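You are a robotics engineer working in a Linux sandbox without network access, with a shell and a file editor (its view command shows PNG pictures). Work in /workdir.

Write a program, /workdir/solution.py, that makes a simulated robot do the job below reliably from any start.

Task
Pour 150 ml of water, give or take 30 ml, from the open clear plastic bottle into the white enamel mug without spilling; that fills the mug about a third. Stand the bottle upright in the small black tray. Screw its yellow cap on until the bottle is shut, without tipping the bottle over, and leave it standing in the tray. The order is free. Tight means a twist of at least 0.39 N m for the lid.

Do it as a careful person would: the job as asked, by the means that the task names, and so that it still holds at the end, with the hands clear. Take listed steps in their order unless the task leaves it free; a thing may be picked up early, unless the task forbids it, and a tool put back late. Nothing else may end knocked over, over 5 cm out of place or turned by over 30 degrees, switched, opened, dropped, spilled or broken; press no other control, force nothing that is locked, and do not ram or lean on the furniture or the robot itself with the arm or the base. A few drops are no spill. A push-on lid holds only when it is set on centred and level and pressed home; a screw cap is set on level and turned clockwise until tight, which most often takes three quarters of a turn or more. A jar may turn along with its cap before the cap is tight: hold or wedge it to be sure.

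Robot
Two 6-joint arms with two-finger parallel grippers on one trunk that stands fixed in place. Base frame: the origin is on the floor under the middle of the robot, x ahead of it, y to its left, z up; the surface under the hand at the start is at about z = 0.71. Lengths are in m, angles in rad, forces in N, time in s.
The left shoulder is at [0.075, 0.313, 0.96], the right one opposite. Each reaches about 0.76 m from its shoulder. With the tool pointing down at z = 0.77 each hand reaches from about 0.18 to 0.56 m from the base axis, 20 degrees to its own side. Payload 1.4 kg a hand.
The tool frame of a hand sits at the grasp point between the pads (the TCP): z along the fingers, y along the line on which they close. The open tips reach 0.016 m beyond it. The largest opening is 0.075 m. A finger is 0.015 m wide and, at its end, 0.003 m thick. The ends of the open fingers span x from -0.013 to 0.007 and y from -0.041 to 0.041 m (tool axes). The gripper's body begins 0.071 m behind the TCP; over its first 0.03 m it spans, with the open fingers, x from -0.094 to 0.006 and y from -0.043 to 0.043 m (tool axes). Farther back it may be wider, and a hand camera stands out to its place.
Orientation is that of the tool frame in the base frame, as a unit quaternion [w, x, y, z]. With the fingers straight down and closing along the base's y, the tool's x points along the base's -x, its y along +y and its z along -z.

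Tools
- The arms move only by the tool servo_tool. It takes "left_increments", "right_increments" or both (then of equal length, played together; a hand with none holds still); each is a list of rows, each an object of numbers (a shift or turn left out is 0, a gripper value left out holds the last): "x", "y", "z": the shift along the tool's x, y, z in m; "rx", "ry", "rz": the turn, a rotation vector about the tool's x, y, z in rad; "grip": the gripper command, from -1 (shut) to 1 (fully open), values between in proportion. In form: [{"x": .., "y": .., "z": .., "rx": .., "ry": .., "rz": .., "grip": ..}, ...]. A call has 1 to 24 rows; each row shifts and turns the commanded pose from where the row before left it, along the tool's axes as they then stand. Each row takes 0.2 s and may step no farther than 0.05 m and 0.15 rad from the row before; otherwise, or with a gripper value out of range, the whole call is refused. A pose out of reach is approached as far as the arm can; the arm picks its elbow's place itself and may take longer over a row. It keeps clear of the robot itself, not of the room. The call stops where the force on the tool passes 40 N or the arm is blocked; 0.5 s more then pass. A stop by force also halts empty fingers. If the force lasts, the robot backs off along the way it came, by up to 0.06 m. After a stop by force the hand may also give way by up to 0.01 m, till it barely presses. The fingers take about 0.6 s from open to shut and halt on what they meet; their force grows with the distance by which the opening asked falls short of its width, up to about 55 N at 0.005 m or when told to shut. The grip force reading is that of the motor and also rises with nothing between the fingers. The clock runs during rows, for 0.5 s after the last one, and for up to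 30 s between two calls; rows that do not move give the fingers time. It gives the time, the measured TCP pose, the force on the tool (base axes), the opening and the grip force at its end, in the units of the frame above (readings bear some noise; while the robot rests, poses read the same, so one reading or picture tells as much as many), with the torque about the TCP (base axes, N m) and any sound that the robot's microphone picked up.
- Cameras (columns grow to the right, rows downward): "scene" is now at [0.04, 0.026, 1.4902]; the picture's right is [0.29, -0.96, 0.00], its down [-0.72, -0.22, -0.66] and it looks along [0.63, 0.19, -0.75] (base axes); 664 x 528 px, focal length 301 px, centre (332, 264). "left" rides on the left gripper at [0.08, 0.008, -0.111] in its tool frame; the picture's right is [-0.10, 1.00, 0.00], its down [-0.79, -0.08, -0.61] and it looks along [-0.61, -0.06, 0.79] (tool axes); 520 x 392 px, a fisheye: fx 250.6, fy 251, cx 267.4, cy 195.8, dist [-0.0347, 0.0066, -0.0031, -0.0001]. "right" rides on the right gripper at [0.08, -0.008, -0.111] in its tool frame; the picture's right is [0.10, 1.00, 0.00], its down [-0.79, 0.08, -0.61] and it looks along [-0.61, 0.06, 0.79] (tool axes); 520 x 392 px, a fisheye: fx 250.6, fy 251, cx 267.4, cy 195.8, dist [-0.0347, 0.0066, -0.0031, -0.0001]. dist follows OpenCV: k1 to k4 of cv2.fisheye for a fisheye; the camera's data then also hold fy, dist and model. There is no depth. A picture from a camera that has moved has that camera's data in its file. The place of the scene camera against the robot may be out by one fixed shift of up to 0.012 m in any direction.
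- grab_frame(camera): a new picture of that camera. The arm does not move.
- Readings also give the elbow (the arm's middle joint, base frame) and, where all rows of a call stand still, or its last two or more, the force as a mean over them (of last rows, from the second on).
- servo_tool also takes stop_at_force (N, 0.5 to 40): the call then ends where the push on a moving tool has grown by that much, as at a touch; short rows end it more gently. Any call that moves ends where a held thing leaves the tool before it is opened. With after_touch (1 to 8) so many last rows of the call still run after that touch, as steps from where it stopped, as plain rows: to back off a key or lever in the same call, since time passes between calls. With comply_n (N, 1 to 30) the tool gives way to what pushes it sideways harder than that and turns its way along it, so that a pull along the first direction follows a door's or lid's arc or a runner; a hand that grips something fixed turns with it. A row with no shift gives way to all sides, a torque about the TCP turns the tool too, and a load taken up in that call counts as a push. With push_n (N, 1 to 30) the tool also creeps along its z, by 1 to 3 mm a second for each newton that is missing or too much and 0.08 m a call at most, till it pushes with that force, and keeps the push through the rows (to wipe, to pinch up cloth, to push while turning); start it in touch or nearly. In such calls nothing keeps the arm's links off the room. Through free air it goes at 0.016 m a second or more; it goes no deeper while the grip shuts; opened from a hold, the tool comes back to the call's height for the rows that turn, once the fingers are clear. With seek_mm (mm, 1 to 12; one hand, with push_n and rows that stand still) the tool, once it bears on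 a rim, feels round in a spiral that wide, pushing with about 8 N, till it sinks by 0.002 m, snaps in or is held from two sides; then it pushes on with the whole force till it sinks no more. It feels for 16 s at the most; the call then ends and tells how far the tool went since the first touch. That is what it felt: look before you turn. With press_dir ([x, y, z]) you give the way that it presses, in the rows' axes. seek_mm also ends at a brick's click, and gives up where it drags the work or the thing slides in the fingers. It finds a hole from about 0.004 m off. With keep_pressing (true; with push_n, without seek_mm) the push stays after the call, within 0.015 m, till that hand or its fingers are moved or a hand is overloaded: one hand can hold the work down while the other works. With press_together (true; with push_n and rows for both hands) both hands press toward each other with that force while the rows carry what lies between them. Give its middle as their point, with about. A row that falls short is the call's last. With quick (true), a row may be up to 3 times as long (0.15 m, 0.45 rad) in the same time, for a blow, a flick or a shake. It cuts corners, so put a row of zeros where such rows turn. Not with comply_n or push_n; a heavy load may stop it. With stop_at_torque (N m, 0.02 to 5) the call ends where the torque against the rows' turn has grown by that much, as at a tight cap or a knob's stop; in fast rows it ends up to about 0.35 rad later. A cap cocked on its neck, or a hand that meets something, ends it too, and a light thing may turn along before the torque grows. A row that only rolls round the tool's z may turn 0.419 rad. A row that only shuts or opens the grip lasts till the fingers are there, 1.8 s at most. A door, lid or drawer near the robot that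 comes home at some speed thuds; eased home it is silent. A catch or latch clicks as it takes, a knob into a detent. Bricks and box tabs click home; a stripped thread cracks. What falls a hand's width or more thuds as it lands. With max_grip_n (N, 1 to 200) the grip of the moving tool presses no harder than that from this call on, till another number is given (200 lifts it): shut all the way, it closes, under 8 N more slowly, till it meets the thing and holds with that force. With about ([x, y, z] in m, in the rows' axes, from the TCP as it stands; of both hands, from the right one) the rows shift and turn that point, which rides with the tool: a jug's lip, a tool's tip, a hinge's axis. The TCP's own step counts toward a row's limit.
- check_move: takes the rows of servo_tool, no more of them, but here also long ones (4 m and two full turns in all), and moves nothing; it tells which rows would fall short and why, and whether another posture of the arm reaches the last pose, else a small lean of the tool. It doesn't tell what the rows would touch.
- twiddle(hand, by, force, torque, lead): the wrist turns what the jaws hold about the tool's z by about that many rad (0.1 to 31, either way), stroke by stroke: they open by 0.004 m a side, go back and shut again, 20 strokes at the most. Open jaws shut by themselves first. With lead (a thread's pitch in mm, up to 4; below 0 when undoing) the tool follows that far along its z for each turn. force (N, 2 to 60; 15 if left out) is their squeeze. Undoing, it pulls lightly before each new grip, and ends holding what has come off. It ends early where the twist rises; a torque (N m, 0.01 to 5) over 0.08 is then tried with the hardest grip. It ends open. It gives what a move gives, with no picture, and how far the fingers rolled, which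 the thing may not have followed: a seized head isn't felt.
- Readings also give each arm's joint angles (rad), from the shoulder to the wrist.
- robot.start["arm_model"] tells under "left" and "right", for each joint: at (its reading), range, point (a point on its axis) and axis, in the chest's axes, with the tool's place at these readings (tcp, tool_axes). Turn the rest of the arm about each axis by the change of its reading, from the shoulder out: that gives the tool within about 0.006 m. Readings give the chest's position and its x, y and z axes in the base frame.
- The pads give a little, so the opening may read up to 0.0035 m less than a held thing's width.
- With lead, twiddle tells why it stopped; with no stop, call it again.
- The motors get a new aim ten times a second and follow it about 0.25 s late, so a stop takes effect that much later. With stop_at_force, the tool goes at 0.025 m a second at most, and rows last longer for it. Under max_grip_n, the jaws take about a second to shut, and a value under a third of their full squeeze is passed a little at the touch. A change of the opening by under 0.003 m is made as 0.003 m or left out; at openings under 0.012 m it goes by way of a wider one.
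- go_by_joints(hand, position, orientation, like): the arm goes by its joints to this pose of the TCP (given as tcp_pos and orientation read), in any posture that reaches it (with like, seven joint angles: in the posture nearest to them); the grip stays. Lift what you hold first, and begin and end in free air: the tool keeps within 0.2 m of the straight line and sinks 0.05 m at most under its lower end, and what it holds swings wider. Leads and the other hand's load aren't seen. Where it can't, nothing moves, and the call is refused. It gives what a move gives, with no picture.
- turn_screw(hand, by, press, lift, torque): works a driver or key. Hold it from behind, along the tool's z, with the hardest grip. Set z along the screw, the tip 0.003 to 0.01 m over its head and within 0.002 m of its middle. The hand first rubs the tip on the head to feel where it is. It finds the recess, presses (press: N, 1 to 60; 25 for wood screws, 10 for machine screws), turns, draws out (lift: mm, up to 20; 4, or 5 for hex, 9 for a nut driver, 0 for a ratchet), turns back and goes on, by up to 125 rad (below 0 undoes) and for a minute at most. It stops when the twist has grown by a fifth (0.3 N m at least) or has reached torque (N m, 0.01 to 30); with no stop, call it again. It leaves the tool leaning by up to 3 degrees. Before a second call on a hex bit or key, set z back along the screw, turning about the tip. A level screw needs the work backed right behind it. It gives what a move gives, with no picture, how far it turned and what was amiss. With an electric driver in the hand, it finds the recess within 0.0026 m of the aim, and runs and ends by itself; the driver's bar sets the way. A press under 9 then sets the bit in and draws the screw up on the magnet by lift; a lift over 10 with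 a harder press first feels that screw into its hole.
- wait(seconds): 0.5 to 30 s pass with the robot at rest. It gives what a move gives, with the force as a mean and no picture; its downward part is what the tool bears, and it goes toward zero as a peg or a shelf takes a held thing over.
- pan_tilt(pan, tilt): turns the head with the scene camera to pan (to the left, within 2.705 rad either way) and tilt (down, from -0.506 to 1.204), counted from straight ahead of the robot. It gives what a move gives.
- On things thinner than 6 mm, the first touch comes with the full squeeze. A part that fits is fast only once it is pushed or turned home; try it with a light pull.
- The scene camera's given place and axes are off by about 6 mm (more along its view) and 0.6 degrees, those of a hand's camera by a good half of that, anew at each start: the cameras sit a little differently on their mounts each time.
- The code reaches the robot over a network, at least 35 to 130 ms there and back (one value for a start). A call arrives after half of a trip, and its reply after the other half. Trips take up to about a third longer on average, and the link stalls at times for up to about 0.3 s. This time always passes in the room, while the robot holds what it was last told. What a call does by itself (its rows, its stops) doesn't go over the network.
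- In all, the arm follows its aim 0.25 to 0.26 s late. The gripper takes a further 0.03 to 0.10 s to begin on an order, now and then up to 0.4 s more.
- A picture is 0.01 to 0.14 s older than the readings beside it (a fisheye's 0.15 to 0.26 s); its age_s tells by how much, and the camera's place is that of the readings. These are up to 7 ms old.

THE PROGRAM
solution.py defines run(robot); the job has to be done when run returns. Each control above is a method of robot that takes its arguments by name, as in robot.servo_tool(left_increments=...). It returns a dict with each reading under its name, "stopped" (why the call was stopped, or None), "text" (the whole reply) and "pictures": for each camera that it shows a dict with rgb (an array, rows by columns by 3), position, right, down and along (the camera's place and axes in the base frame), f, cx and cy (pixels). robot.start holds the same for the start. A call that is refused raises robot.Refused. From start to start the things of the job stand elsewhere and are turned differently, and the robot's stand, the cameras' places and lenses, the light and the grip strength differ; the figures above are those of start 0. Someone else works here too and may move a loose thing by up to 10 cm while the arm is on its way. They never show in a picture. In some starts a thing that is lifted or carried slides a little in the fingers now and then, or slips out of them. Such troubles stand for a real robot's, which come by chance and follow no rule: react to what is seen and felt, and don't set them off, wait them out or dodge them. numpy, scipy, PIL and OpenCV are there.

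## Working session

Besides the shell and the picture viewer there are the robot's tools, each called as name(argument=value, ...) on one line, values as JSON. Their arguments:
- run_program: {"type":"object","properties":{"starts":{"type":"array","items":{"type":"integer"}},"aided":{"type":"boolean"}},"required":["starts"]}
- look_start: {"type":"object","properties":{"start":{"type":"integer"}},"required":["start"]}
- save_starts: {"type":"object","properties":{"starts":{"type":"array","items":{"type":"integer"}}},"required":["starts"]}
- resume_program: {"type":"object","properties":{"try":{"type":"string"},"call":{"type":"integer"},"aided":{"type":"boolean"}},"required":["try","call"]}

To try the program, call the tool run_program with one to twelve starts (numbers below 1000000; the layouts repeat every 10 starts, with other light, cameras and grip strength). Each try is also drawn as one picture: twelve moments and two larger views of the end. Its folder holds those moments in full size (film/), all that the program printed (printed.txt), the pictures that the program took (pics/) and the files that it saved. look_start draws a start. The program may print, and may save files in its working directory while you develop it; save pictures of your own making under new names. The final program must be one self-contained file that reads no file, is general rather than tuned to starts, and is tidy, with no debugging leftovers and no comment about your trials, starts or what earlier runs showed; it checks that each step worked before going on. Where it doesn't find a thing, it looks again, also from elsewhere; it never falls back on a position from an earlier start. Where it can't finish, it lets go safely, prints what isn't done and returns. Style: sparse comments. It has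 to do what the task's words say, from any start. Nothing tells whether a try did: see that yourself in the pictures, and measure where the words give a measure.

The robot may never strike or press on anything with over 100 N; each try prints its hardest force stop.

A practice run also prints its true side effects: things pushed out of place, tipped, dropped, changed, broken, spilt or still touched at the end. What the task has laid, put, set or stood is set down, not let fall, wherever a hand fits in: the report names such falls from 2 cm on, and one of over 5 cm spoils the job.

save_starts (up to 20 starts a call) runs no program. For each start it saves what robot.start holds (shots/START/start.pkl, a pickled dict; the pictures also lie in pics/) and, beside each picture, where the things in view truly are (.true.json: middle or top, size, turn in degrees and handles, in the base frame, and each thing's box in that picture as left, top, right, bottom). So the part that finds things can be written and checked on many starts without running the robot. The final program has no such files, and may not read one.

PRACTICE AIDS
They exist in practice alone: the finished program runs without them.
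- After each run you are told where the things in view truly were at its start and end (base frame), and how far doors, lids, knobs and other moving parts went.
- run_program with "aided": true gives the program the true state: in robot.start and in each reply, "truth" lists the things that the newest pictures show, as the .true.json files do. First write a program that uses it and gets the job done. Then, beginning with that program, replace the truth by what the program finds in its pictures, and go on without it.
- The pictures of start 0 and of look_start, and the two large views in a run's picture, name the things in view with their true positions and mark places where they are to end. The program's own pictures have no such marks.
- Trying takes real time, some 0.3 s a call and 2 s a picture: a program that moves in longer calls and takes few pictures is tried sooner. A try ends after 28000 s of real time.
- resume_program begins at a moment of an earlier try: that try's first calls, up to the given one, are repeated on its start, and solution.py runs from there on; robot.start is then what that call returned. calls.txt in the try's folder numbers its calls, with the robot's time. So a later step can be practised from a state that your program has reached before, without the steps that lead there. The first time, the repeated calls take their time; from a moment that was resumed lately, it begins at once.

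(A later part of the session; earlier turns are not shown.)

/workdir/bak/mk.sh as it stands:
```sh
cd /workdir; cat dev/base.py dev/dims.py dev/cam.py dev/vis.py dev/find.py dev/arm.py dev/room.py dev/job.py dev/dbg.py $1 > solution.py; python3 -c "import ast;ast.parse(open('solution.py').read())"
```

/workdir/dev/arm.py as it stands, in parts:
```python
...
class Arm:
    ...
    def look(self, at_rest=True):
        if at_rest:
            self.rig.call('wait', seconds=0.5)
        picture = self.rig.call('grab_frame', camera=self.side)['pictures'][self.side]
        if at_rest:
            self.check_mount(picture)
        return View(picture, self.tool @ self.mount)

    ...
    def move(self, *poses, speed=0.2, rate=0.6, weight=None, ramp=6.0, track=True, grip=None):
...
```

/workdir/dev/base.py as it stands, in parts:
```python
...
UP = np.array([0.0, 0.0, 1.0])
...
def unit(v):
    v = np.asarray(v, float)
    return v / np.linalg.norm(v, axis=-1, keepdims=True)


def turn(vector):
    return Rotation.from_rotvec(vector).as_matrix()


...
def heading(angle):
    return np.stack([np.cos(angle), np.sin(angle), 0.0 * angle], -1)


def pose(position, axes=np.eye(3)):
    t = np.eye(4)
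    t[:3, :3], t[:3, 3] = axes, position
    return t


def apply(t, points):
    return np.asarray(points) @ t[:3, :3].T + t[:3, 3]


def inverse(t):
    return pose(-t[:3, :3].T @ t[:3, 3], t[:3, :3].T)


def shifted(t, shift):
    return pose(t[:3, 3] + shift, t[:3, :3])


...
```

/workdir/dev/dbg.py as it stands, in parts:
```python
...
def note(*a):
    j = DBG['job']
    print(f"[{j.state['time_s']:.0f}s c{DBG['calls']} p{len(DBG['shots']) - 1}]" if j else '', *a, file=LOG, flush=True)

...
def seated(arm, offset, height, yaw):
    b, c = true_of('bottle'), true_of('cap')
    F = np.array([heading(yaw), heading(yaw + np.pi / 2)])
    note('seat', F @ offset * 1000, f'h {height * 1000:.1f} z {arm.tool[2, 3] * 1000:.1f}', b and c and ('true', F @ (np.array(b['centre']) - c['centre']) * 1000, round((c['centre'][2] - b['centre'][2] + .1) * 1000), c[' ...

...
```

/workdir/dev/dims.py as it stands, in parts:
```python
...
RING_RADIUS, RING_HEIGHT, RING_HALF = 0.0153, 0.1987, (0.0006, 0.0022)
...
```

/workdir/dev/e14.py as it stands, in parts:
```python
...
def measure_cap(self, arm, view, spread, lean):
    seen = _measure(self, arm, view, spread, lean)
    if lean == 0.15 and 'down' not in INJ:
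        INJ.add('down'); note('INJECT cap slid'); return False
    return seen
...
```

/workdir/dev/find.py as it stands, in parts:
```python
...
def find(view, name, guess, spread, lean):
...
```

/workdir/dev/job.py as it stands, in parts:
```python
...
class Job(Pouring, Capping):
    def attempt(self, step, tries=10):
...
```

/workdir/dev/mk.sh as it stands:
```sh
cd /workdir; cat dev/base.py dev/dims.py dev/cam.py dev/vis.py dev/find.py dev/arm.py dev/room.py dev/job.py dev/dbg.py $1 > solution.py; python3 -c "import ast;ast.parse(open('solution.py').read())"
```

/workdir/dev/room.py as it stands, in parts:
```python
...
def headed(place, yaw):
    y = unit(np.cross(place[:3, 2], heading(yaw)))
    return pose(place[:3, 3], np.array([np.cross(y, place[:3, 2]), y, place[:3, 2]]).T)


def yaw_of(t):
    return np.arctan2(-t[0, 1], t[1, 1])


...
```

```bash
cd /workdir; cat > dev/steps.py <<'EOF'
import re,sys
for d in sys.argv[1:]:
    print('==',d); tag=''
    for l in open(d+'/log.txt'):
        if 'STEP' in l: tag=l.split('STEP ')[1].split()[0]; sl=float(l.split()[-1])
        if '] seat ' in l and 'true' in l:
            n=[float(x) for x in re.findall(r'-?\d+\.?\d*',l.split('] seat')[1])]
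            print(f'{tag:9s} meas {n[0]:5.1f} {n[1]:5.1f} h {n[2]:.1f} | true {n[4]:5.1f} {n[5]:5.1f} {n[6]:.0f} t{n[7]:.0f}'+(f' slope {sl:.2f}' if tag=='high' else ''))
EOF
python3 dev/steps.py runs/037*
```

```text
== runs/037_start24
high      meas  -0.0  -1.4 h 241.3 | true  -1.4  -1.8 241 t3 slope -0.45
hover     meas  -0.1   0.9 h 214.7 | true  -1.8   1.4 214 t3
straight  meas  -0.9   0.7 h 213.2 | true  -3.6   0.6 212 t2
press     meas  -1.2   0.5 h 213.2 | true  -3.6   0.6 212 t2
turn.1    meas  -1.5   0.5 h 213.0 | true  -3.6   0.6 212 t2
turn.2    meas  -2.4   0.7 h 212.8 | true  -2.6   1.0 212 t2
lifted    meas   0.6  -0.5 h 227.5 | true  -0.9  -0.4 226 t3
hover     meas   1.8   0.3 h 214.7 | true   0.0   0.0 214 t3
hover     meas  -2.2  -1.2 h 216.7 | true  -2.7  -1.3 217 t3
hover     meas   1.1   0.1 h 218.7 | true  -0.9  -0.4 218 t3
hover     meas   0.4   0.1 h 219.8 | true  -2.2   0.1 219 t3
straight  meas  -0.7   0.3 h 213.3 | true  -3.6   0.6 213 t2
press     meas  -1.4   0.1 h 213.2 | true  -3.6   0.6 213 t2
turn.1    meas  -0.7   0.4 h 213.2 | true  -2.6   1.0 213 t2
turn.2    meas  -1.3   0.6 h 212.9 | true  -2.6   1.0 213 t2
lifted    meas  -0.6  -1.2 h 230.6 | true  -1.8  -0.8 230 t4
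hover     meas   0.6  -0.2 h 219.3 | true  -1.8  -0.8 219 t3
straight  meas  -2.9  -0.8 h 213.2 | true  -5.0  -1.2 213 t2
press     meas  -2.7  -1.0 h 213.3 | true  -5.4  -0.3 213 t2
turn.1    meas  -3.4  -1.1 h 213.2 | true  -5.4  -0.3 213 t2
turn.2    meas  -3.9  -0.3 h 213.0 | true  -4.5   0.1 213 t2
lifted    meas  -0.4  -1.7 h 230.5 | true  -2.7  -1.3 229 t4
== runs/037_start41
high      meas  -2.1   3.9 h 240.8 | true  -3.1   2.9 241 t3 slope -0.53
hover     meas   2.2  -0.6 h 215.5 | true  -1.0  -1.0 215 t2
hover     meas  -0.6  -0.3 h 217.9 | true  -3.0  -1.1 217 t2
straight  meas  -2.2   1.3 h 214.1 | true  -5.0   0.9 214 t2
press     meas  -3.0   1.5 h 214.0 | true  -6.0   1.9 214 t2
turn.1    meas  -5.0   3.0 h 213.1 | true  -6.1   2.9 214 t3
turn.2    meas  -2.2   3.4 h 214.1 | true  -5.1   3.9 214 t2
lifted    meas  -0.8   0.8 h 230.1 | true  -0.0   1.0 231 t1
hover     meas   1.7  -0.6 h 219.6 | true  -1.0  -0.0 219 t1
hover     meas  -0.7   0.9 h 217.6 | true  -3.0   0.9 217 t1
hover     meas   0.8  -0.7 h 220.5 | true  -2.0  -0.0 220 t0
straight  meas  -2.9   1.3 h 214.3 | true  -6.0   1.9 214 t2
press     meas  -3.2   1.3 h 214.1 | true  -6.0   1.9 214 t2
turn.1    meas  -3.8   2.5 h 213.7 | true  -5.1   2.9 214 t2
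turn.2    meas  -2.9   3.1 h 213.8 | true  -4.1   2.9 214 t2
lifted    meas  -1.8   0.8 h 230.5 | true  -1.0  -0.0 232 t1
hover     meas   1.5   0.2 h 219.0 | true  -1.0  -0.0 219 t1
hover     meas  -0.1   0.5 h 218.6 | true  -2.0   1.0 218 t0
straight  meas  -4.2   2.4 h 213.7 | true  -6.0   1.9 214 t2
press     meas  -4.0   2.4 h 213.9 | true  -6.0   1.9 214 t2
turn.1    meas  -4.7   3.2 h 213.4 | true  -6.1   2.9 214 t2
turn.2    meas  -3.3   3.4 h 213.9 | true  -5.1   2.9 214 t2
lifted    meas  -2.2   0.5 h 231.5 | true  -2.0  -0.0 232 t1
== runs/037_start67
high      meas   0.5   0.3 h 240.6 | true   5.4   0.5 242 t0 slope -0.53
hover     meas   3.0  -1.6 h 215.7 | true   5.4  -1.8 217 t1
hover     meas  -0.5  -0.6 h 219.1 | true   1.3  -0.5 220 t1
straight  meas  -2.7  -0.3 h 210.3 | true   1.3  -0.5 212 t0
press     meas  -2.8   0.3 h 205.5 | true   0.0   0.0 207 t0
lifted    meas  -9.8   2.6 h 230.6 | true  -8.1   2.7 231 t2
hover     meas  -8.6   4.3 h 217.0 | true  -6.7   4.5 217 t0
hover     meas  -1.2   0.6 h 220.1 | true   0.0   0.0 220 t0
hover     meas   0.4   1.6 h 219.8 | true   2.2   2.2 220 t0
hover     meas   0.2  -0.0 h 220.5 | true   1.8   0.9 221 t0
straight  meas  -2.0  -1.2 h 212.0 | true  -0.5  -1.3 212 t1
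press     meas  -1.8  -1.3 h 212.0 | true  -0.5  -1.3 212 t1
turn.1    meas  -1.9  -1.1 h 211.8 | true   0.5  -0.9 212 t1
turn.2    meas  -3.0  -0.5 h 211.6 | true  -0.5  -1.3 212 t1
lifted    meas  -1.9  -1.5 h 229.5 | true   2.2  -2.2 231 t1
hover     meas   2.0  -0.1 h 219.0 | true   3.1   0.5 219 t0
hover     meas   0.0   0.3 h 218.7 | true  -0.5   0.9 218 t1
straight  meas   0.2   0.1 h 209.5 | true   0.0   0.0 210 t1
press     meas  -2.6   0.2 h 205.3 | true   0.0   0.0 207 t0
lifted    meas  -7.3   0.3 h 230.0 | true  -4.5  -0.0 231 t1
== runs/037_start70
high      meas  -3.3   1.9 h 242.9 | true  -3.5   2.4 243 t1 slope -0.56
hover     meas   2.1  -0.6 h 216.3 | true   0.0   0.0 215 t1
hover     meas   0.4   0.2 h 217.0 | true  -1.2   0.8 216 t1
straight  meas  -4.6   3.1 h 213.3 | true  -5.7   3.0 213 t2
press     meas  -4.6   3.1 h 213.3 | true  -5.7   3.0 213 t2
turn.1    meas  -4.1   3.7 h 213.1 | true  -3.7   3.4 213 t2
turn.2    meas  -4.1   4.3 h 212.7 | true  -2.7   3.6 213 t2
lifted    meas   1.1   1.2 h 231.6 | true   2.0   0.4 232 t2
hover     meas   1.3   0.1 h 215.8 | true   0.0   0.0 215 t1
hover     meas  -1.1   1.5 h 217.1 | true  -2.3   1.6 217 t1
hover     meas   1.1   0.5 h 219.6 | true   0.0   0.0 219 t1
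hover     meas  -0.9  -0.4 h 220.4 | true  -2.0  -0.4 220 t1
straight  meas  -0.4  -0.2 h 206.1 | true   0.2  -1.0 206 t1
lifted    meas  -3.6   3.4 h 230.7 | true  -5.7   3.0 231 t1
hover     meas  -2.3   4.7 h 219.1 | true  -4.7   3.2 219 t1
hover     meas  -0.3  -1.0 h 217.9 | true  -2.8  -1.5 217 t1
hover     meas  -0.5   0.7 h 218.7 | true  -3.1   0.4 218 t1
straight  meas  -0.3  -0.2 h 206.1 | true  -0.8  -1.2 206 t1
lifted    meas   1.6  -0.4 h 206.6 | true   0.8   1.2 207 t1
== runs/037_start73
high      meas   4.7   9.2 h 238.1 | true  10.7   9.5 240 t1 slope -0.48
hover     meas  -0.7   1.1 h 214.5 | true   6.7   0.3 217 t1
hover     meas   2.5   0.1 h 218.2 | true   7.2  -0.5 220 t1
hover     meas  -0.0  -0.3 h 218.9 | true   5.8  -0.2 221 t1
straight  meas  -0.2  -0.0 h 211.5 | true   5.8  -0.2 214 t1
press     meas  -0.1  -0.2 h 211.5 | true   5.8  -0.2 214 t1
turn.1    meas  -3.8   0.2 h 210.7 | true   5.5  -1.5 214 t1
turn.2    meas  -3.5   1.0 h 211.0 | true   4.6  -2.0 214 t1
lifted    meas  -1.6  -0.0 h 231.7 | true   8.2  -2.3 235 t2
hover     meas   1.7   0.1 h 219.2 | true   8.1  -0.0 221 t1
hover     meas  -1.4   0.6 h 218.4 | true   5.8  -0.2 221 t1
hover     meas  -2.5  -0.2 h 218.8 | true   5.0  -0.7 221 t1
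hover     meas   0.3   0.1 h 218.7 | true   7.6   0.8 221 t1
straight  meas   1.0   0.2 h 211.6 | true   6.7   0.3 214 t1
press     meas  -0.8   0.4 h 211.2 | true   5.3   0.7 213 t1
turn.1    meas  -2.6   0.3 h 211.2 | true   4.1  -1.1 213 t1
turn.2    meas  -4.3   1.4 h 210.4 | true   5.0  -0.7 214 t1
lifted    meas  -0.6  -1.1 h 229.9 | true   8.7  -3.1 233 t1
hover     meas   1.5   0.1 h 219.6 | true   8.9   0.5 222 t1
hover     meas  -1.1  -0.0 h 218.4 | true   5.8  -0.2 221 t1
hover     meas   0.6   0.4 h 217.6 | true   6.7   0.3 220 t1
straight  meas   1.7   0.3 h 212.2 | true   5.8  -0.2 214 t1
press     meas  -0.8   0.4 h 211.4 | true   4.5   0.2 213 t1
turn.1    meas  -2.7   0.6 h 211.4 | true   4.1  -1.1 213 t1
turn.2    meas  -3.3   0.7 h 211.1 | true   4.1  -1.1 214 t1
lifted    meas  -2.0   0.3 h 230.4 | true   8.2  -2.3 234 t1
== runs/037_start77
high      meas  -6.1   1.9 h 240.9 | true  -5.0   2.5 243 t2 slope -0.61
hover     meas   3.6   0.1 h 218.4 | true   3.2  -0.0 219 t2
hover     meas   0.1   0.9 h 218.1 | true   0.6   1.3 219 t3
straight  meas  -5.1   2.1 h 213.1 | true  -5.0   2.5 214 t1
press     meas  -5.2   2.0 h 213.0 | true  -5.0   2.5 214 t1
turn.1    meas  -4.7   2.0 h 212.9 | true  -3.8   1.9 214 t1
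turn.2    meas  -4.7   2.3 h 212.7 | true  -3.8   1.9 214 t1
lifted    meas   0.5   0.1 h 230.3 | true   2.2  -0.3 232 t3
hover     meas   0.5   1.2 h 216.4 | true   1.6   1.6 218 t3
hover     meas  -1.7  -0.3 h 219.1 | true   0.3  -0.9 221 t3
hover     meas  -1.2   0.4 h 219.5 | true   0.0   0.0 221 t3
hover     meas   2.4  -1.0 h 218.8 | true   2.5  -1.3 220 t3
straight  meas  -0.3  -0.5 h 210.8 | true   0.3  -0.9 212 t2
press     meas  -0.9  -0.2 h 206.0 | true   0.0   0.0 206 t0
lifted    meas  -4.9   1.0 h 226.1 | true  -4.4   0.6 227 t0
hover     meas  -4.3   2.6 h 218.6 | true  -4.1   2.9 220 t1
hover     meas  -0.7  -0.6 h 219.5 | true   0.0   0.0 221 t1
straight  meas  -0.8  -0.6 h 210.5 | true   0.0   0.0 212 t1
press     meas  -1.4  -0.0 h 205.9 | true   0.0   0.0 206 t0
lifted    meas  -6.6   1.3 h 234.1 | true  -4.7   1.6 236 t1
```

```bash
cd /workdir; cat dev/vis.py | sed -n 1,261p; cat dev/find.py | sed -n 1,50p; ls runs/037_start73/pics | tail -30 | tr '\n' ' '; grep "cap in hand" runs/037_start73/log.txt | head -8
```

```text
LIGHT, GREEN, YELLOW, BLUE = range(4)


def colour_maps(rgb, blur):
    r, g, b = cv2.split(cv2.GaussianBlur(rgb.astype(np.float32), (0, 0), blur))
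    grey = (r + g + b) / 3
    return cv2.merge([grey, g - np.maximum(r, b), np.minimum(r, g) - b, b - (r + g) / 2])


class Outline:
    """Edges of a thing in its own frame. Cues {colour map: step}: going outward, one of them falls by about its step."""

    def __init__(self):
        self.rows, self.groups = [], 0

    def add(self, points, tangents, outward, cues, pad=0.0, joins=False):
        self.groups += not joins
        gains = [1 / cues.get(colour, np.inf) for colour in range(4)]
        for p, t, o, w in zip(*np.broadcast_arrays(points, tangents, outward), np.broadcast_to(pad, len(points))):
            self.rows.append([*p, *t, *o, w, self.groups - 1, *gains])
        return self

    def arc(self, radius, height, angles, lift, cues, joins=False):
        out = heading(angles)
        return self.add(radius * out + height * UP, np.cross(UP, out), lift * UP, cues, joins=joins)

    def band(self, radius, height, angles, eye, half, sides, cues, joins=False):
        """A thin hoop, `half` being half its thickness and half its height; side 1 is its outer edge in the picture."""
        out = heading(angles)
        points, tangents = radius * out + height * UP, np.cross(UP, out)
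        across = unit(np.cross(tangents, eye - points)) * (1 if eye[2] > height else -1)
        pad = np.hypot(half[0] * (across * out).sum(1), half[1] * across[:, 2])
        for k, side in enumerate(sides):
            self.add(points, tangents, side * across, cues, pad, joins or k > 0)
        return self

    def flanks(self, radius, heights, eye, cues, joins=False):
        a = np.arccos(min(radius / np.hypot(*eye[:2]), 0.9))
        for s in (1, -1):
            self.add(radius * heading(s * a) + np.outer(heights, UP), UP, heading(s * a), cues, joins=joins or s < 0)
        return self

    def trace(self, view, places):
        e = np.array(self.rows)
        axes = np.swapaxes(places[..., :3, :3], -1, -2)
        points = e[:, :3] @ axes + places[..., None, :3, 3]
        pixels = view.project(points)
        along = view.project(points + 1e-3 * e[:, 3:6] @ axes) - pixels
        outward = view.project(points + 1e-3 * e[:, 6:9] @ axes) - pixels
        normals = unit(along[..., ::-1] * [1, -1] + 1e-9)
        normals *= np.where((normals * outward).sum(-1, keepdims=True) < 0, -1, 1)
        pad = e[:, 9] * view.focal[0] / np.linalg.norm(points - view.eye, axis=-1)
        return pixels + normals * np.where(pad > 0, np.hypot(pad, 0.8), 0)[..., None], normals

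    def contrast(self, view, pixels, normals, blur, slide=0.0):
        gains = np.array(self.rows)[:, 11:]
        maps, at = view.maps(blur), pixels + slide * normals
        fall = view.sample(maps, at - 1.3 * blur * normals) - view.sample(maps, at + 1.3 * blur * normals)
        light = view.sample(view.maps(2.5), pixels)[..., LIGHT] + 20
        return np.where(gains == 0, -np.inf, fall * gains).max(-1) / light * view.inside(at)

    def group_means(self, values, clear=1.0):
        member = np.array(self.rows)[:, 10, None] == np.arange(self.groups)
        return (values * clear) @ member / np.maximum((np.ones_like(values) * clear) @ member, 0.4 * member.sum(0))

    def score(self, view, places, blur):
        pixels, normals = self.trace(view, places)
        means = self.group_means(np.tanh(self.contrast(view, pixels, normals, blur)), view.sample(view.clear, pixels))
        return np.exp(np.log(np.maximum(means, 0.02)).mean(-1))


def spaced(half_angle, count, middle=0.0):
    return middle + np.linspace(-half_angle, half_angle, count)


def around(count):
    return (np.arange(count) + 0.5) * 2 * np.pi / count


def ring_outline(eye, n):
    o = Outline().band(RING_RADIUS, RING_HEIGHT, spaced(1.25, n // 2), eye, RING_HALF, (1, -1), {YELLOW: 0.18})
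    slope = np.arctan2(eye[2] - RING_HEIGHT, np.hypot(*eye[:2]))
    if abs(slope) < 0.34:
        return o.flanks(RING_RADIUS + RING_HALF[0], RING_HEIGHT + spaced(0.0008, n // 6 + 1), eye, {YELLOW: 0.13}, joins=True)
    ends = np.linspace(1.3, np.interp(slope, [0.8, 1.2], [1.9, 3.0]), n // 4)
    return o.band(RING_RADIUS, RING_HEIGHT, np.r_[ends, -ends], eye, RING_HALF, (1,), {YELLOW: 0.13}, joins=True)


def label_outline(eye, n, o=None):
    near = spaced(np.arccos(min(BOTTLE_RADIUS / np.hypot(*eye[:2]), 0.9)) - 0.3, n)
    o = (o or Outline()).arc(BOTTLE_RADIUS, LABEL_FOOT, near, -1, {GREEN: 0.12, LIGHT: -0.45})
    o.band(BOTTLE_RADIUS, LABEL_LINE, near, eye, (0, 0.0007), (1 if eye[2] > LABEL_LINE else -1,), {GREEN: 0.1, LIGHT: -0.25})
    heights = np.linspace(LABEL_FOOT + 0.002, LABEL_LINE - 0.004, n // 2)
    return o.flanks(BOTTLE_RADIUS, heights, eye, {LIGHT: 0.25, BLUE: 0.06, GREEN: 0.12})


def squeezed_outline(eye, n):
    o = label_outline(eye, n)
    for row in o.rows:
        row[1] *= SQUEEZED
    return o


def bottle_outline(eye, n):
    return label_outline(eye, n, ring_outline(eye, n))


def mug_outline(eye, n):
    rim = MUG_RIM, MUG_HEIGHT - RIM_HALF
    o = Outline().band(*rim, around(n), eye, (RIM_HALF, RIM_HALF), (-1,), {LIGHT: -0.25})
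    o.band(*rim, spaced(1.0, n // 2), eye, (RIM_HALF, RIM_HALF), (1,), {LIGHT: -0.25}, joins=True)
    o.band(*rim, around(n), eye, (RIM_HALF, RIM_HALF), (1, -1), {BLUE: 0.04})
    return o.flanks(MUG_WALL, np.linspace(0.02, 0.055, n // 4 + 1), eye, {LIGHT: 0.2})


def cap_outline(eye, n, foot=0.0):
    top = foot + CAP_HEIGHT
    o = Outline().flanks(CAP_RADIUS, np.linspace(foot + 0.003, top - 0.004, n // 4 + 1), eye, {YELLOW: 0.17})
    if foot:
        o.band(RING_RADIUS, RING_HEIGHT, spaced(1.1, n // 2), eye, RING_HALF, (1,), {YELLOW: 0.18})
    else:
        o.arc(CAP_RADIUS, 0, spaced(1.1, n // 2, 0 if eye[2] > 0 else np.pi), -1, {YELLOW: 0.25})
    o.arc(CAP_TOP, top, spaced(1.1, n // 2, np.pi if eye[2] > top else 0), 1, {YELLOW: 0.2})
    if 0 < eye[2] - top < 0.5 * np.hypot(*eye[:2]):
        o.arc(CAP_TOP, top, spaced(0.9, n // 3), 1, {YELLOW: 0.3, LIGHT: -0.4}, joins=True)
    return o


def capped_ring_outline(eye, n):
    return cap_outline(eye, n, CAP_SEAT)


def capped_bottle_outline(eye, n):
    return label_outline(eye, n, capped_ring_outline(eye, n))


def finger_outline(eye, n):
    o = Outline()
    for mirror in ([1, 1, 1], [1, -1, 1]):
        for (a, b), side, joins in zip(np.array(FINGER_EDGES) * mirror, (-1, -1, 1), (False, True, False)):
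            o.add(np.linspace(a, b, n // 2), unit(b - a), [0, side * mirror[1], 0], {LIGHT: -0.3}, joins=joins)
    return o


def facing(place, eye):
    local = apply(inverse(place), eye)
    return place @ pose([0, 0, 0], turn(np.arctan2(local[1], local[0]) * UP))


def outline_at(shape, place, eye, n):
    if shape is not finger_outline:
        place = facing(place, eye)
    return shape(apply(inverse(place), eye), n), place


def displaced(place, middle, x):
    turns, places = turn(x[:, 3:]), np.tile(np.eye(4), (len(x), 1, 1))
    places[:, :3, :3], places[:, :3, 3] = turns @ place[:3, :3], middle + x[:, :3] + turns @ (place[:3, 3] - middle)
    return places


def refine(view, shape, guess, middle, x, limits, reaches):
    """Draws the outline onto the picture's edges from each offset x (shift, turn about middle) of guess."""
    first = displaced(guess, middle, x[:1])[0]
    outline, faced = outline_at(shape, first, view.eye, 24)
    start = guess @ inverse(first) @ faced
    for reach in reaches:
        pixels, normals = outline.trace(view, displaced(start, middle, x))
        steps = np.linspace(-reach, reach, 21)[:, None, None]
        contrast = outline.contrast(view, pixels, normals, 0.7 if reach < 4 else 1.2, steps[..., None])
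        peak = (contrast * np.exp(-0.3 * (steps / reach) ** 2)).argmax(0)
        top = np.take_along_axis(contrast, peak[None], 0)[0]
        lobe = np.maximum(contrast - 0.75 * top, 0) * (np.abs(steps - steps[peak, 0, 0]) <= 1.5) + 1e-9
        misfit = offsets = (lobe * steps).sum(0) / lobe.sum(0)
        clear = view.sample(view.clear, pixels)
        weight = np.clip(1.4 * top - 0.4, 0, 1) * (peak > 0) * (peak < len(steps) - 1) * clear
        slopes = np.stack([((outline.trace(view, displaced(start, middle, x + d))[0] - pixels) * normals).sum(-1) / 1e-4
                           for d in np.eye(6) * 1e-4], -1)
        for soft in max(0.25 * reach, 0.5) * np.array([3, 2, 1, 1, 1, 1]):
            weighted = np.swapaxes(slopes, 1, 2) * (2 * weight ** 2 / (1 + (misfit / soft) ** 2))[:, None]
            step = np.linalg.solve(weighted @ slopes + np.diag(limits ** -2), weighted @ offsets[..., None] - (x / limits ** 2)[..., None])
            misfit = offsets - (slopes @ step)[..., 0]
        x = x + step[..., 0]
    return x, outline.group_means(weight * (np.abs(misfit) < 1.0), clear)


def upright_scores(view, shape, spots, blur):
    """How well the outline fits the picture when the thing stands at each of the spots."""
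    eyes, scores = view.eye - spots, np.zeros(len(spots))
    places = places_at(spots, np.arctan2(eyes[:, 1], eyes[:, 0]))
    slopes = np.round(np.arctan2(eyes[:, 2], np.hypot(eyes[:, 0], eyes[:, 1])) / 0.2)
    for slope in np.unique(slopes):
        alike = np.flatnonzero(slopes == slope)
        outline = outline_at(shape, places[alike[len(alike) // 2]], view.eye, 10)[0]
        for part in np.array_split(alike, len(alike) // 2000 + 1):
            scores[part] = outline.score(view, places[part], blur)
    return scores


def paleness(view, spots, radius, heights):
    """How much whiter than the bench the near face of a cylinder at each spot looks."""
    toward = np.arctan2(view.eye[1] - spots[:, 1], view.eye[0] - spots[:, 0])
    face = spots[:, None, None] + radius * heading(toward[:, None, None] + spaced(0.9, 5)[:, None]) + np.outer(heights, UP)
    white = view.rgb.min(2).astype(np.float32)
    return np.percentile(view.sample(white, view.project(face)), 65, axis=(1, 2)) / np.median(view.sample(white, view.project(spots)))


def tray_scores(view, places):
    """How well four even, dark walls stand out from the ground beside them."""
    grey = np.log(cv2.erode(view.maps(0.5)[..., LIGHT], np.ones((3, 3))) + 10)
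    sides = []
    for k in range(4):
        out, along = heading(k * np.pi / 2), heading((k + 1) * np.pi / 2)
        wall = np.outer(spaced(TRAY_HALF[1 - k % 2] - 0.018, 7), along) + (TRAY_HALF[k % 2] - TRAY_WALL / 2) * out
        foot, rim, beyond = (view.project((wall + shift) @ np.swapaxes(places[:, :3, :3], 1, 2) + places[:, None, :3, 3])
                             for shift in (0, TRAY_HEIGHT * UP, 0.013 * out))
        normal = unit((foot[:, -1:] - foot[:, :1])[..., ::-1] * [1, -1])
        normal = normal * np.sign(((beyond - foot) * normal).sum(-1, keepdims=True))
        reach = np.abs(((rim - foot) * normal).sum(-1)) / 2 + np.linalg.norm(beyond - foot, axis=-1)
        across = (foot + rim) / 2 + np.multiply.outer([-1, 0, 1], normal * reach[..., None])
        sides.append([*view.sample(grey, across), (view.sample(view.clear, across) * view.inside(across)).min(0)])
    inner, wall, outer, clear = np.transpose(sides, (1, 2, 0, 3))
    darker = (np.tanh((np.minimum(inner + 0.05, outer) - wall) / 0.3) * clear).sum(2) / np.maximum(clear.sum(2), 2.8)
    pairs = clear[..., 1:] * clear[..., :-1]
    uneven = (np.minimum(np.abs(np.diff([wall, outer])), 0.4).sum(0) * pairs).sum((1, 2)) / np.maximum(pairs.sum((1, 2)), 1)
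    return (np.exp(np.log(np.maximum(darker + 0.1, 0.02)).mean(1)) - 0.1) * np.exp(-2 * uneven)


def places_at(spots, yaws):
    places = np.tile(np.eye(4), (len(spots), 1, 1))
    places[:, :3, :3], places[:, :3, 3] = turn(np.outer(yaws, UP)), spots
    return places


def grid(*ranges):
    return np.stack(np.meshgrid(*ranges, indexing='ij'), -1).reshape(-1, len(ranges))


def locate(view, shape, guess, spread, lean, pivot=0.0):
    """Looks for the thing within spread (m) and lean (rad) of guess; gives its place and how well each part is seen."""
    random = np.random.default_rng(0)
    outline, start = outline_at(shape, guess, view.eye, 12)
    middle, limits = apply(guess, pivot * UP), np.r_[np.ones(3) * spread, np.ones(3) * lean]
    wide = np.max(spread) > 15 * np.linalg.norm(middle - view.eye) / view.focal[0]
    blur, tries, count = (2.5, 6000, 64) if wide else (2.0, 1000, 24)
    x = np.c_[random.uniform(-1.2, 1.2, (tries, 3)), np.zeros((tries, 3))] * limits
    x *= np.minimum(np.linspace(0, 2, tries), 1)[:, None]
    pixels, normals = outline.trace(view, displaced(start, middle, x))
    scores = np.sqrt(outline.group_means(np.tanh(outline.contrast(view, pixels, normals, blur))).clip(0)).mean(-1)
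    seeds = [0]
    while len(seeds) < count:
        scores = scores - (np.abs(pixels[:, ::4] - pixels[seeds[-1], ::4]).mean((1, 2)) < 1.0 * blur)
        seeds.append(scores.argmax())
    x = x[seeds]
    for keep, reaches in ((12, (8, 5, 3)[not wide:]), (1, (3, 2)), (1, (2, 1.5))):
        x, support = refine(view, shape, guess, middle, x, limits, reaches)
        best = np.argsort(0.01 * (x ** 2 / limits ** 2).sum(-1) - np.sqrt(support).mean(-1))[:keep]
        x, support = x[best], support[best]
    return displaced(guess, middle, x)[0], support[0]


# Outline, height of its middle, least share of it that has to show.
SHAPES = {'bottle': (bottle_outline, 0.13, 0.36), 'capped bottle': (capped_bottle_outline, 0.13, 0.36),
          'label': (label_outline, 0.09, 0.46), 'held bottle': (squeezed_outline, 0.09, 0.46),
          'ring': (ring_outline, RING_HEIGHT, 0.36), 'capped ring': (capped_ring_outline, RING_HEIGHT, 0.36),
          'mug': (mug_outline, 0.07, 0.37), 'cap': (cap_outline, 0.006, 0.2)}
LABEL_FACE = BOTTLE_RADIUS, (0.07, 0.085, 0.1)
WHITE_FACES = {'bottle': LABEL_FACE, 'capped bottle': LABEL_FACE, 'mug': (MUG_WALL, (0.02, 0.04, 0.06))}


def find(view, name, guess, spread, lean):
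    shape, pivot, least_support = SHAPES[name]
    middle = apply(guess, pivot * UP)
    if not view.inside(view.project(middle)):
        return None
    place, support = locate(view, shape, guess, spread, lean, pivot)
    strayed = np.max(np.abs(apply(place, pivot * UP) - middle) / spread)
    found(view, name, place, support, guess, strayed, spread, lean)  #D
    return place if support.mean() > least_support + 0.1 * strayed and strayed < 1.6 else None


def bench_spots(view, step):
    spots = grid(np.arange(0.34, 0.88, step), np.arange(-0.45, 0.5, step), [TABLE])
    return spots[view.inside(view.project(spots), 8)]


def favour(spots, last):
    """Weaker signs will do where the thing was last seen."""
    return 1.0 if last is None else 1.0 + 0.4 * (np.linalg.norm((spots - last[:3, 3])[..., :2], axis=-1) < 0.02)


def scan(view, name, last):
    """Searches all of the bench top that a picture shows."""
    if name == 'tray':
        return scan_for_tray(view, last)
    shape, far, spots, hits = SHAPES[name][0], view.dist is None, bench_spots(view, 0.004), []
    scores = upright_scores(view, shape, spots, 0.9 if far else 1.45) * favour(spots, last)
    if name in WHITE_FACES:
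        scores *= np.minimum(paleness(view, spots, *WHITE_FACES[name]) / 1.15, 1) ** 2
    spread, lean = ([0.006, 0.006, 0.0005], 0.003) if far else ([0.012, 0.012, 0.01], 0.04)
    for _ in range(3):
        k = scores.argmax()
        place, support = locate(view, shape, pose(spots[k]), spread, lean)
        hits.append((scores[k], support.mean(), place))
        scores = scores * (np.linalg.norm(spots - spots[k], axis=1) > 0.03)
    score, support, place = max(hits, key=lambda hit: hit[0] * hit[1])
    scanned(view, name, place, score, support, hits)  #D
    return pose(place[:3, 3] * [1, 1, 0] + TABLE * UP) if score * support > 0.11 else None

158_left.json 158_left.png 162_left.json 162_left.png 165_left.json 165_left.png 169_left.json 169_left.png 172_left.json 172_left.png 175_left.json 175_left.png 178_left.json 178_left.png 183_left.json 183_left.png 187_left.json 187_left.png 191_left.json 191_left.png 195_left.json 195_left.png 198_left.json 198_left.png 201_left.json 201_left.png 204_left.json 204_left.png 207_left.json 207_left.png [31s c21 p5]     cap in hand True [-5.79 -0.1  -0.18] [ 0.61  1.   -0.01]
[120s c82 p20]     cap in hand True [-0.45 -0.61 -0.81] [ 0.68 -2.88  0.02]
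[141s c97 p24]     cap in hand True [-1.25 -0.71 -0.62] [ 0.79 -3.06  0.02]
[145s c101 p25]     cap in hand True [-1.22 -0.74 -0.55] [ 0.75 -2.58  0.02]
[149s c105 p26]     cap in hand True [-1.79 -0.75 -0.49] [ 0.67 -2.33  0.01]
[152s c109 p27]     cap in hand True [-1.58 -0.74 -0.53] [ 0.47 -2.52  0.01]
[155s c112 p28]     cap in hand True [-1.35 -0.85 -0.55] [ 0.44 -2.52  0.01]
[157s c115 p29]     cap in hand True [-1.65 -0.73 -0.47] [ 0.4  -2.35  0.01]
```

```bash
cd /workdir; cat dev/cam.py | head -60; cat runs/037_start73/pics/165_left.json; python3 - <<'EOF'
from PIL import Image
import glob
fs=['037_start73/pics/165_left.png']
for s in (41,70,24):
    g=sorted(glob.glob(f'/workdir/runs/037_start{s}/pics/*.png'))
    fs.append(g[-6].split('runs/')[1])
W=Image.new('RGB',(1400,1000))
for i,f in enumerate(fs):
    im=Image.open('/workdir/runs/'+f).crop((180,130,355,255)).resize((700,500),Image.BICUBIC); W.paste(im,((i%2)*700,(i//2)*500))
W.save('/workdir/dev/m0.png'); print(fs)
EOF
```

```text
class View:
    def __init__(self, picture, place=None):
        self.rgb = picture['rgb']
        axes = np.array([picture['right'], picture['down'], picture['along']], float).T
        self.place = pose(picture['position'], Rotation.from_matrix(axes).as_matrix()) if place is None else place
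        self.focal = np.array([picture['f'], picture.get('fy', picture['f'])], float)
        self.centre = np.array([picture['cx'], picture['cy']], float) - 0.5
        self.dist = np.array(picture['dist'], float) if picture.get('model') == 'fisheye' else None
        self.cache, self.clear = {}, np.ones(self.rgb.shape[:2], np.float32)

    def within(self, frame):
        view = copy.copy(self)
        view.place = inverse(frame) @ self.place
        return view

    def without(self, balls):
        """The same view, with what these balls hide marked as unknown."""
        view = copy.copy(self)
        view.clear = self.clear.copy()
        for ball in balls[(balls[:, :3] - self.eye) @ self.place[:3, 2] > 0.05]:
            radius = ball[3] * self.focal[0] / np.linalg.norm(ball[:3] - self.eye)
            cv2.circle(view.clear, self.project(ball[:3]).round().astype(int).tolist(), int(radius + 1), 0.0, -1)
        return view

    def maps(self, blur):
        if blur not in self.cache:
            self.cache[blur] = colour_maps(self.rgb, blur)
        return self.cache[blur]

    def inside(self, pixels, margin=2):
        return ((pixels > margin) & (pixels < np.array(self.rgb.shape[1::-1]) - 1 - margin)).all(-1)

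    @property
    def eye(self):
        return self.place[:3, 3]

    def bend(self, angle):
        a2 = angle * angle
        return angle * (1 + a2 * (self.dist[0] + a2 * (self.dist[1] + a2 * (self.dist[2] + a2 * self.dist[3]))))

    def project(self, points):
        p = (np.asarray(points) - self.eye) @ self.place[:3, :3]
        if self.dist is None:
            return p[..., :2] / np.maximum(p[..., 2:], 1e-3) * self.focal + self.centre
        r = np.maximum(np.linalg.norm(p[..., :2], axis=-1, keepdims=True), 1e-9)
        return p[..., :2] / r * self.bend(np.minimum(np.arctan2(r, p[..., 2:]), 1.6)) * self.focal + self.centre

    def rays(self, pixels):
        m = (np.asarray(pixels, float) - self.centre) / self.focal
        if self.dist is None:
            return unit(np.concatenate([m, np.ones_like(m[..., :1])], -1)) @ self.place[:3, :3].T
        r = np.maximum(np.linalg.norm(m, axis=-1, keepdims=True), 1e-9)
        angle = r.copy()
        for _ in range(8):
            angle = angle + r - self.bend(angle)
        return np.concatenate([m / r * np.sin(angle), np.cos(angle)], -1) @ self.place[:3, :3].T

    def on_level(self, pixels, height):
{"position": [0.3937, 0.0794, 0.9587], "right": [0.5488, 0.8313, 0.0873], "down": [-0.0215, -0.0904, 0.9956], "along": [0.8357, -0.5483, -0.0318], "f": 250.6, "cx": 267.4, "cy": 195.8, "fy": 251.0, "dist": [-0.0347, 0.0066, -0.0031, -0.0001], "model": "fisheye", "age_s": 0.179}['037_start73/pics/165_left.png', '037_start41/pics/171_left.png', '037_start70/pics/160_left.png', '037_start24/pics/169_right.png']
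```

View /workdir/dev/m0.png

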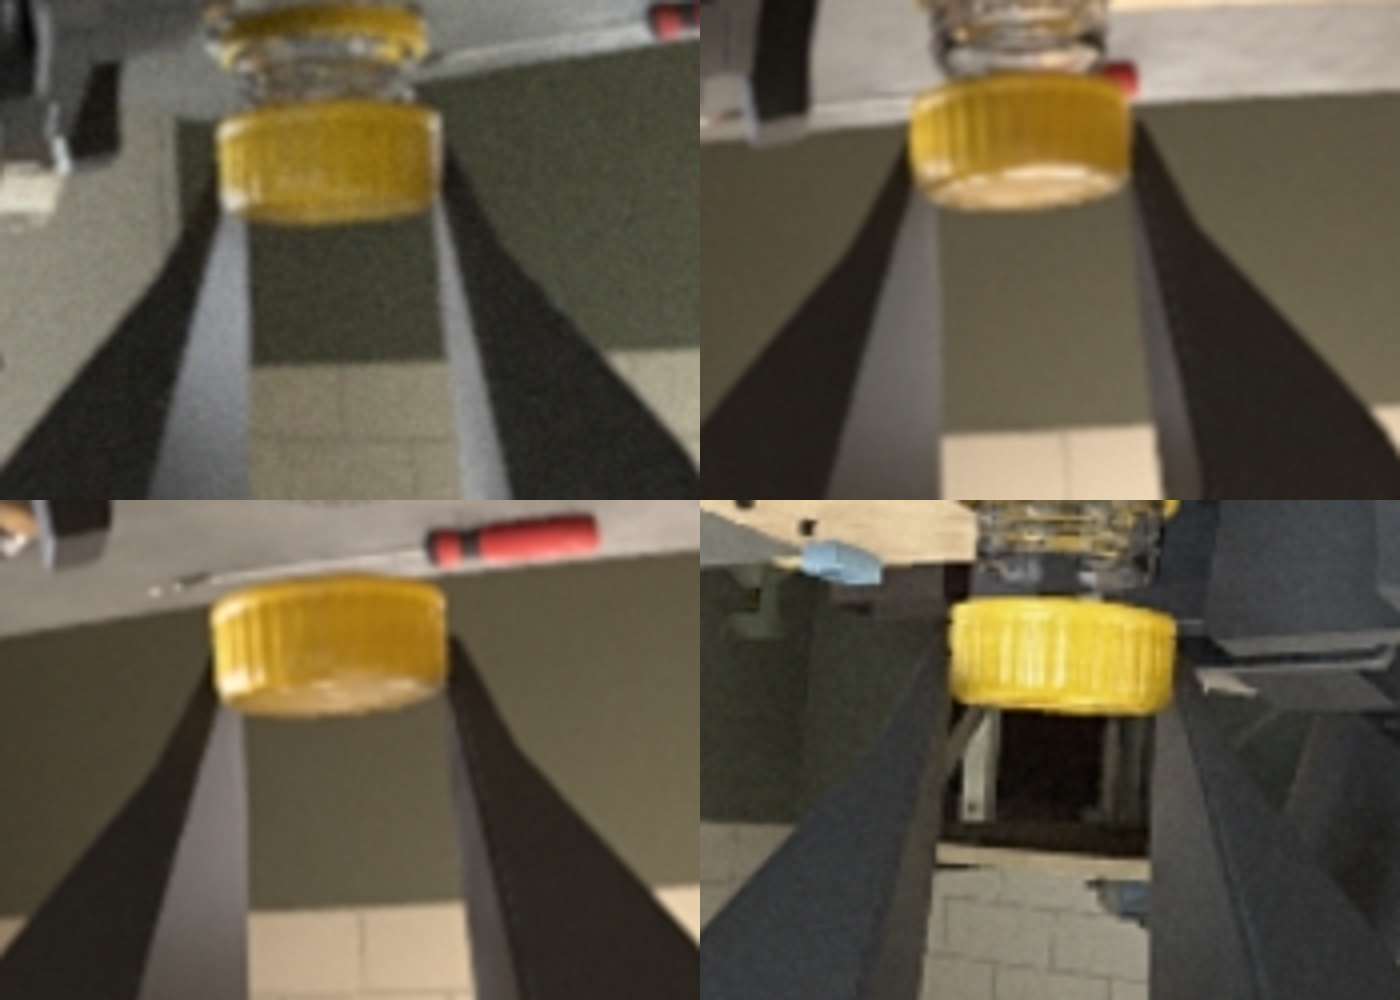

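```bash
cd /workdir; cat > dev/e15.py <<'EOF'

# seat experiment: cap only
def seat_cap(self, arm, bottle, yaw):
    def over(height, ahead=0.0, lean=0.0, turned=0.0):
        cap = headed(bottle, yaw) @ pose([ahead, 0, height], turn([0, -lean, 0]) @ turn(turned * UP))
        return shifted(cap, trim) @ inverse(arm.held)

    def miss(tag=''):
        view = arm.look()
        self.measure_cap(arm, view, 0.002, 0.015)
        ring = find(view, 'ring', bottle, 0.008, 0.01)
        offset = apply(ring, RING_HEIGHT * UP) - 0.0025 * heading(yaw_of(arm.tool)) - (arm.tool @ arm.held)[:3, 3]
        ray = unit(apply(ring, RING_HEIGHT * UP) - view.eye)
        note('STEP', tag, 'slope', ray[2] / np.hypot(*ray[:2]))
        seated(arm, offset * [1, 1, 0], RING_HEIGHT - offset[2], yaw)
        return offset * [1, 1, 0], RING_HEIGHT - offset[2]

    trim = np.zeros(3)
    LEAN = 0.08
    arm.move(over(0.24), speed=0.08)
    offset, height = miss('high')
    bottle = pose((arm.tool @ arm.held)[:3, 3] + offset - height * UP)
    for short in (0.005, 0.008, 0.003):
        for _ in range(4):
            arm.bias = np.zeros(6)
            arm.move(over(0.232, -short, LEAN, 0.25), speed=0.06, track=False)
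            arm.move(over(0.22, -short, LEAN), speed=0.03, rate=0.4, track=False)
            offset, height = miss('hover')
            offset = offset - short * heading(yaw)
            if abs(offset @ heading(yaw)) < 0.002 and abs(offset @ heading(yaw + np.pi / 2)) < 0.001:
                break
            trim = trim + offset * 0.9 - 0.7 * (height - 0.22) * UP
        for tag, h, ahead, lean, w in (('land', 0.207, -short, LEAN, 0.0), ('drag1', 0.207, 0.002, LEAN, -1.5), ('drag2', 0.207, 0.009, LEAN, -1.5), ('level', 0.206, 0.009, 0, -2.5)):
            arm.move(over(h, ahead, lean), speed=0.015, rate=0.2, track=False, weight=w)
            offset, height = miss(tag)
        arm.move(over(0.206), speed=0.04, weight=0.0, track=False)
        arm.move(over(0.24), speed=0.04, track=False)
        if miss('lifted')[1] < 0.215:
            break
    raise SystemExit
Job.seat_cap = seat_cap
def run(robot):
    job = Job(robot)
    try:
        job.attempt(job.close_bottle)
    except SystemExit:
        pass
EOF
sh dev/mk.sh dev/e15.py; grep -n "def headed" -A4 dev/base.py
```

```text
(no output)
```

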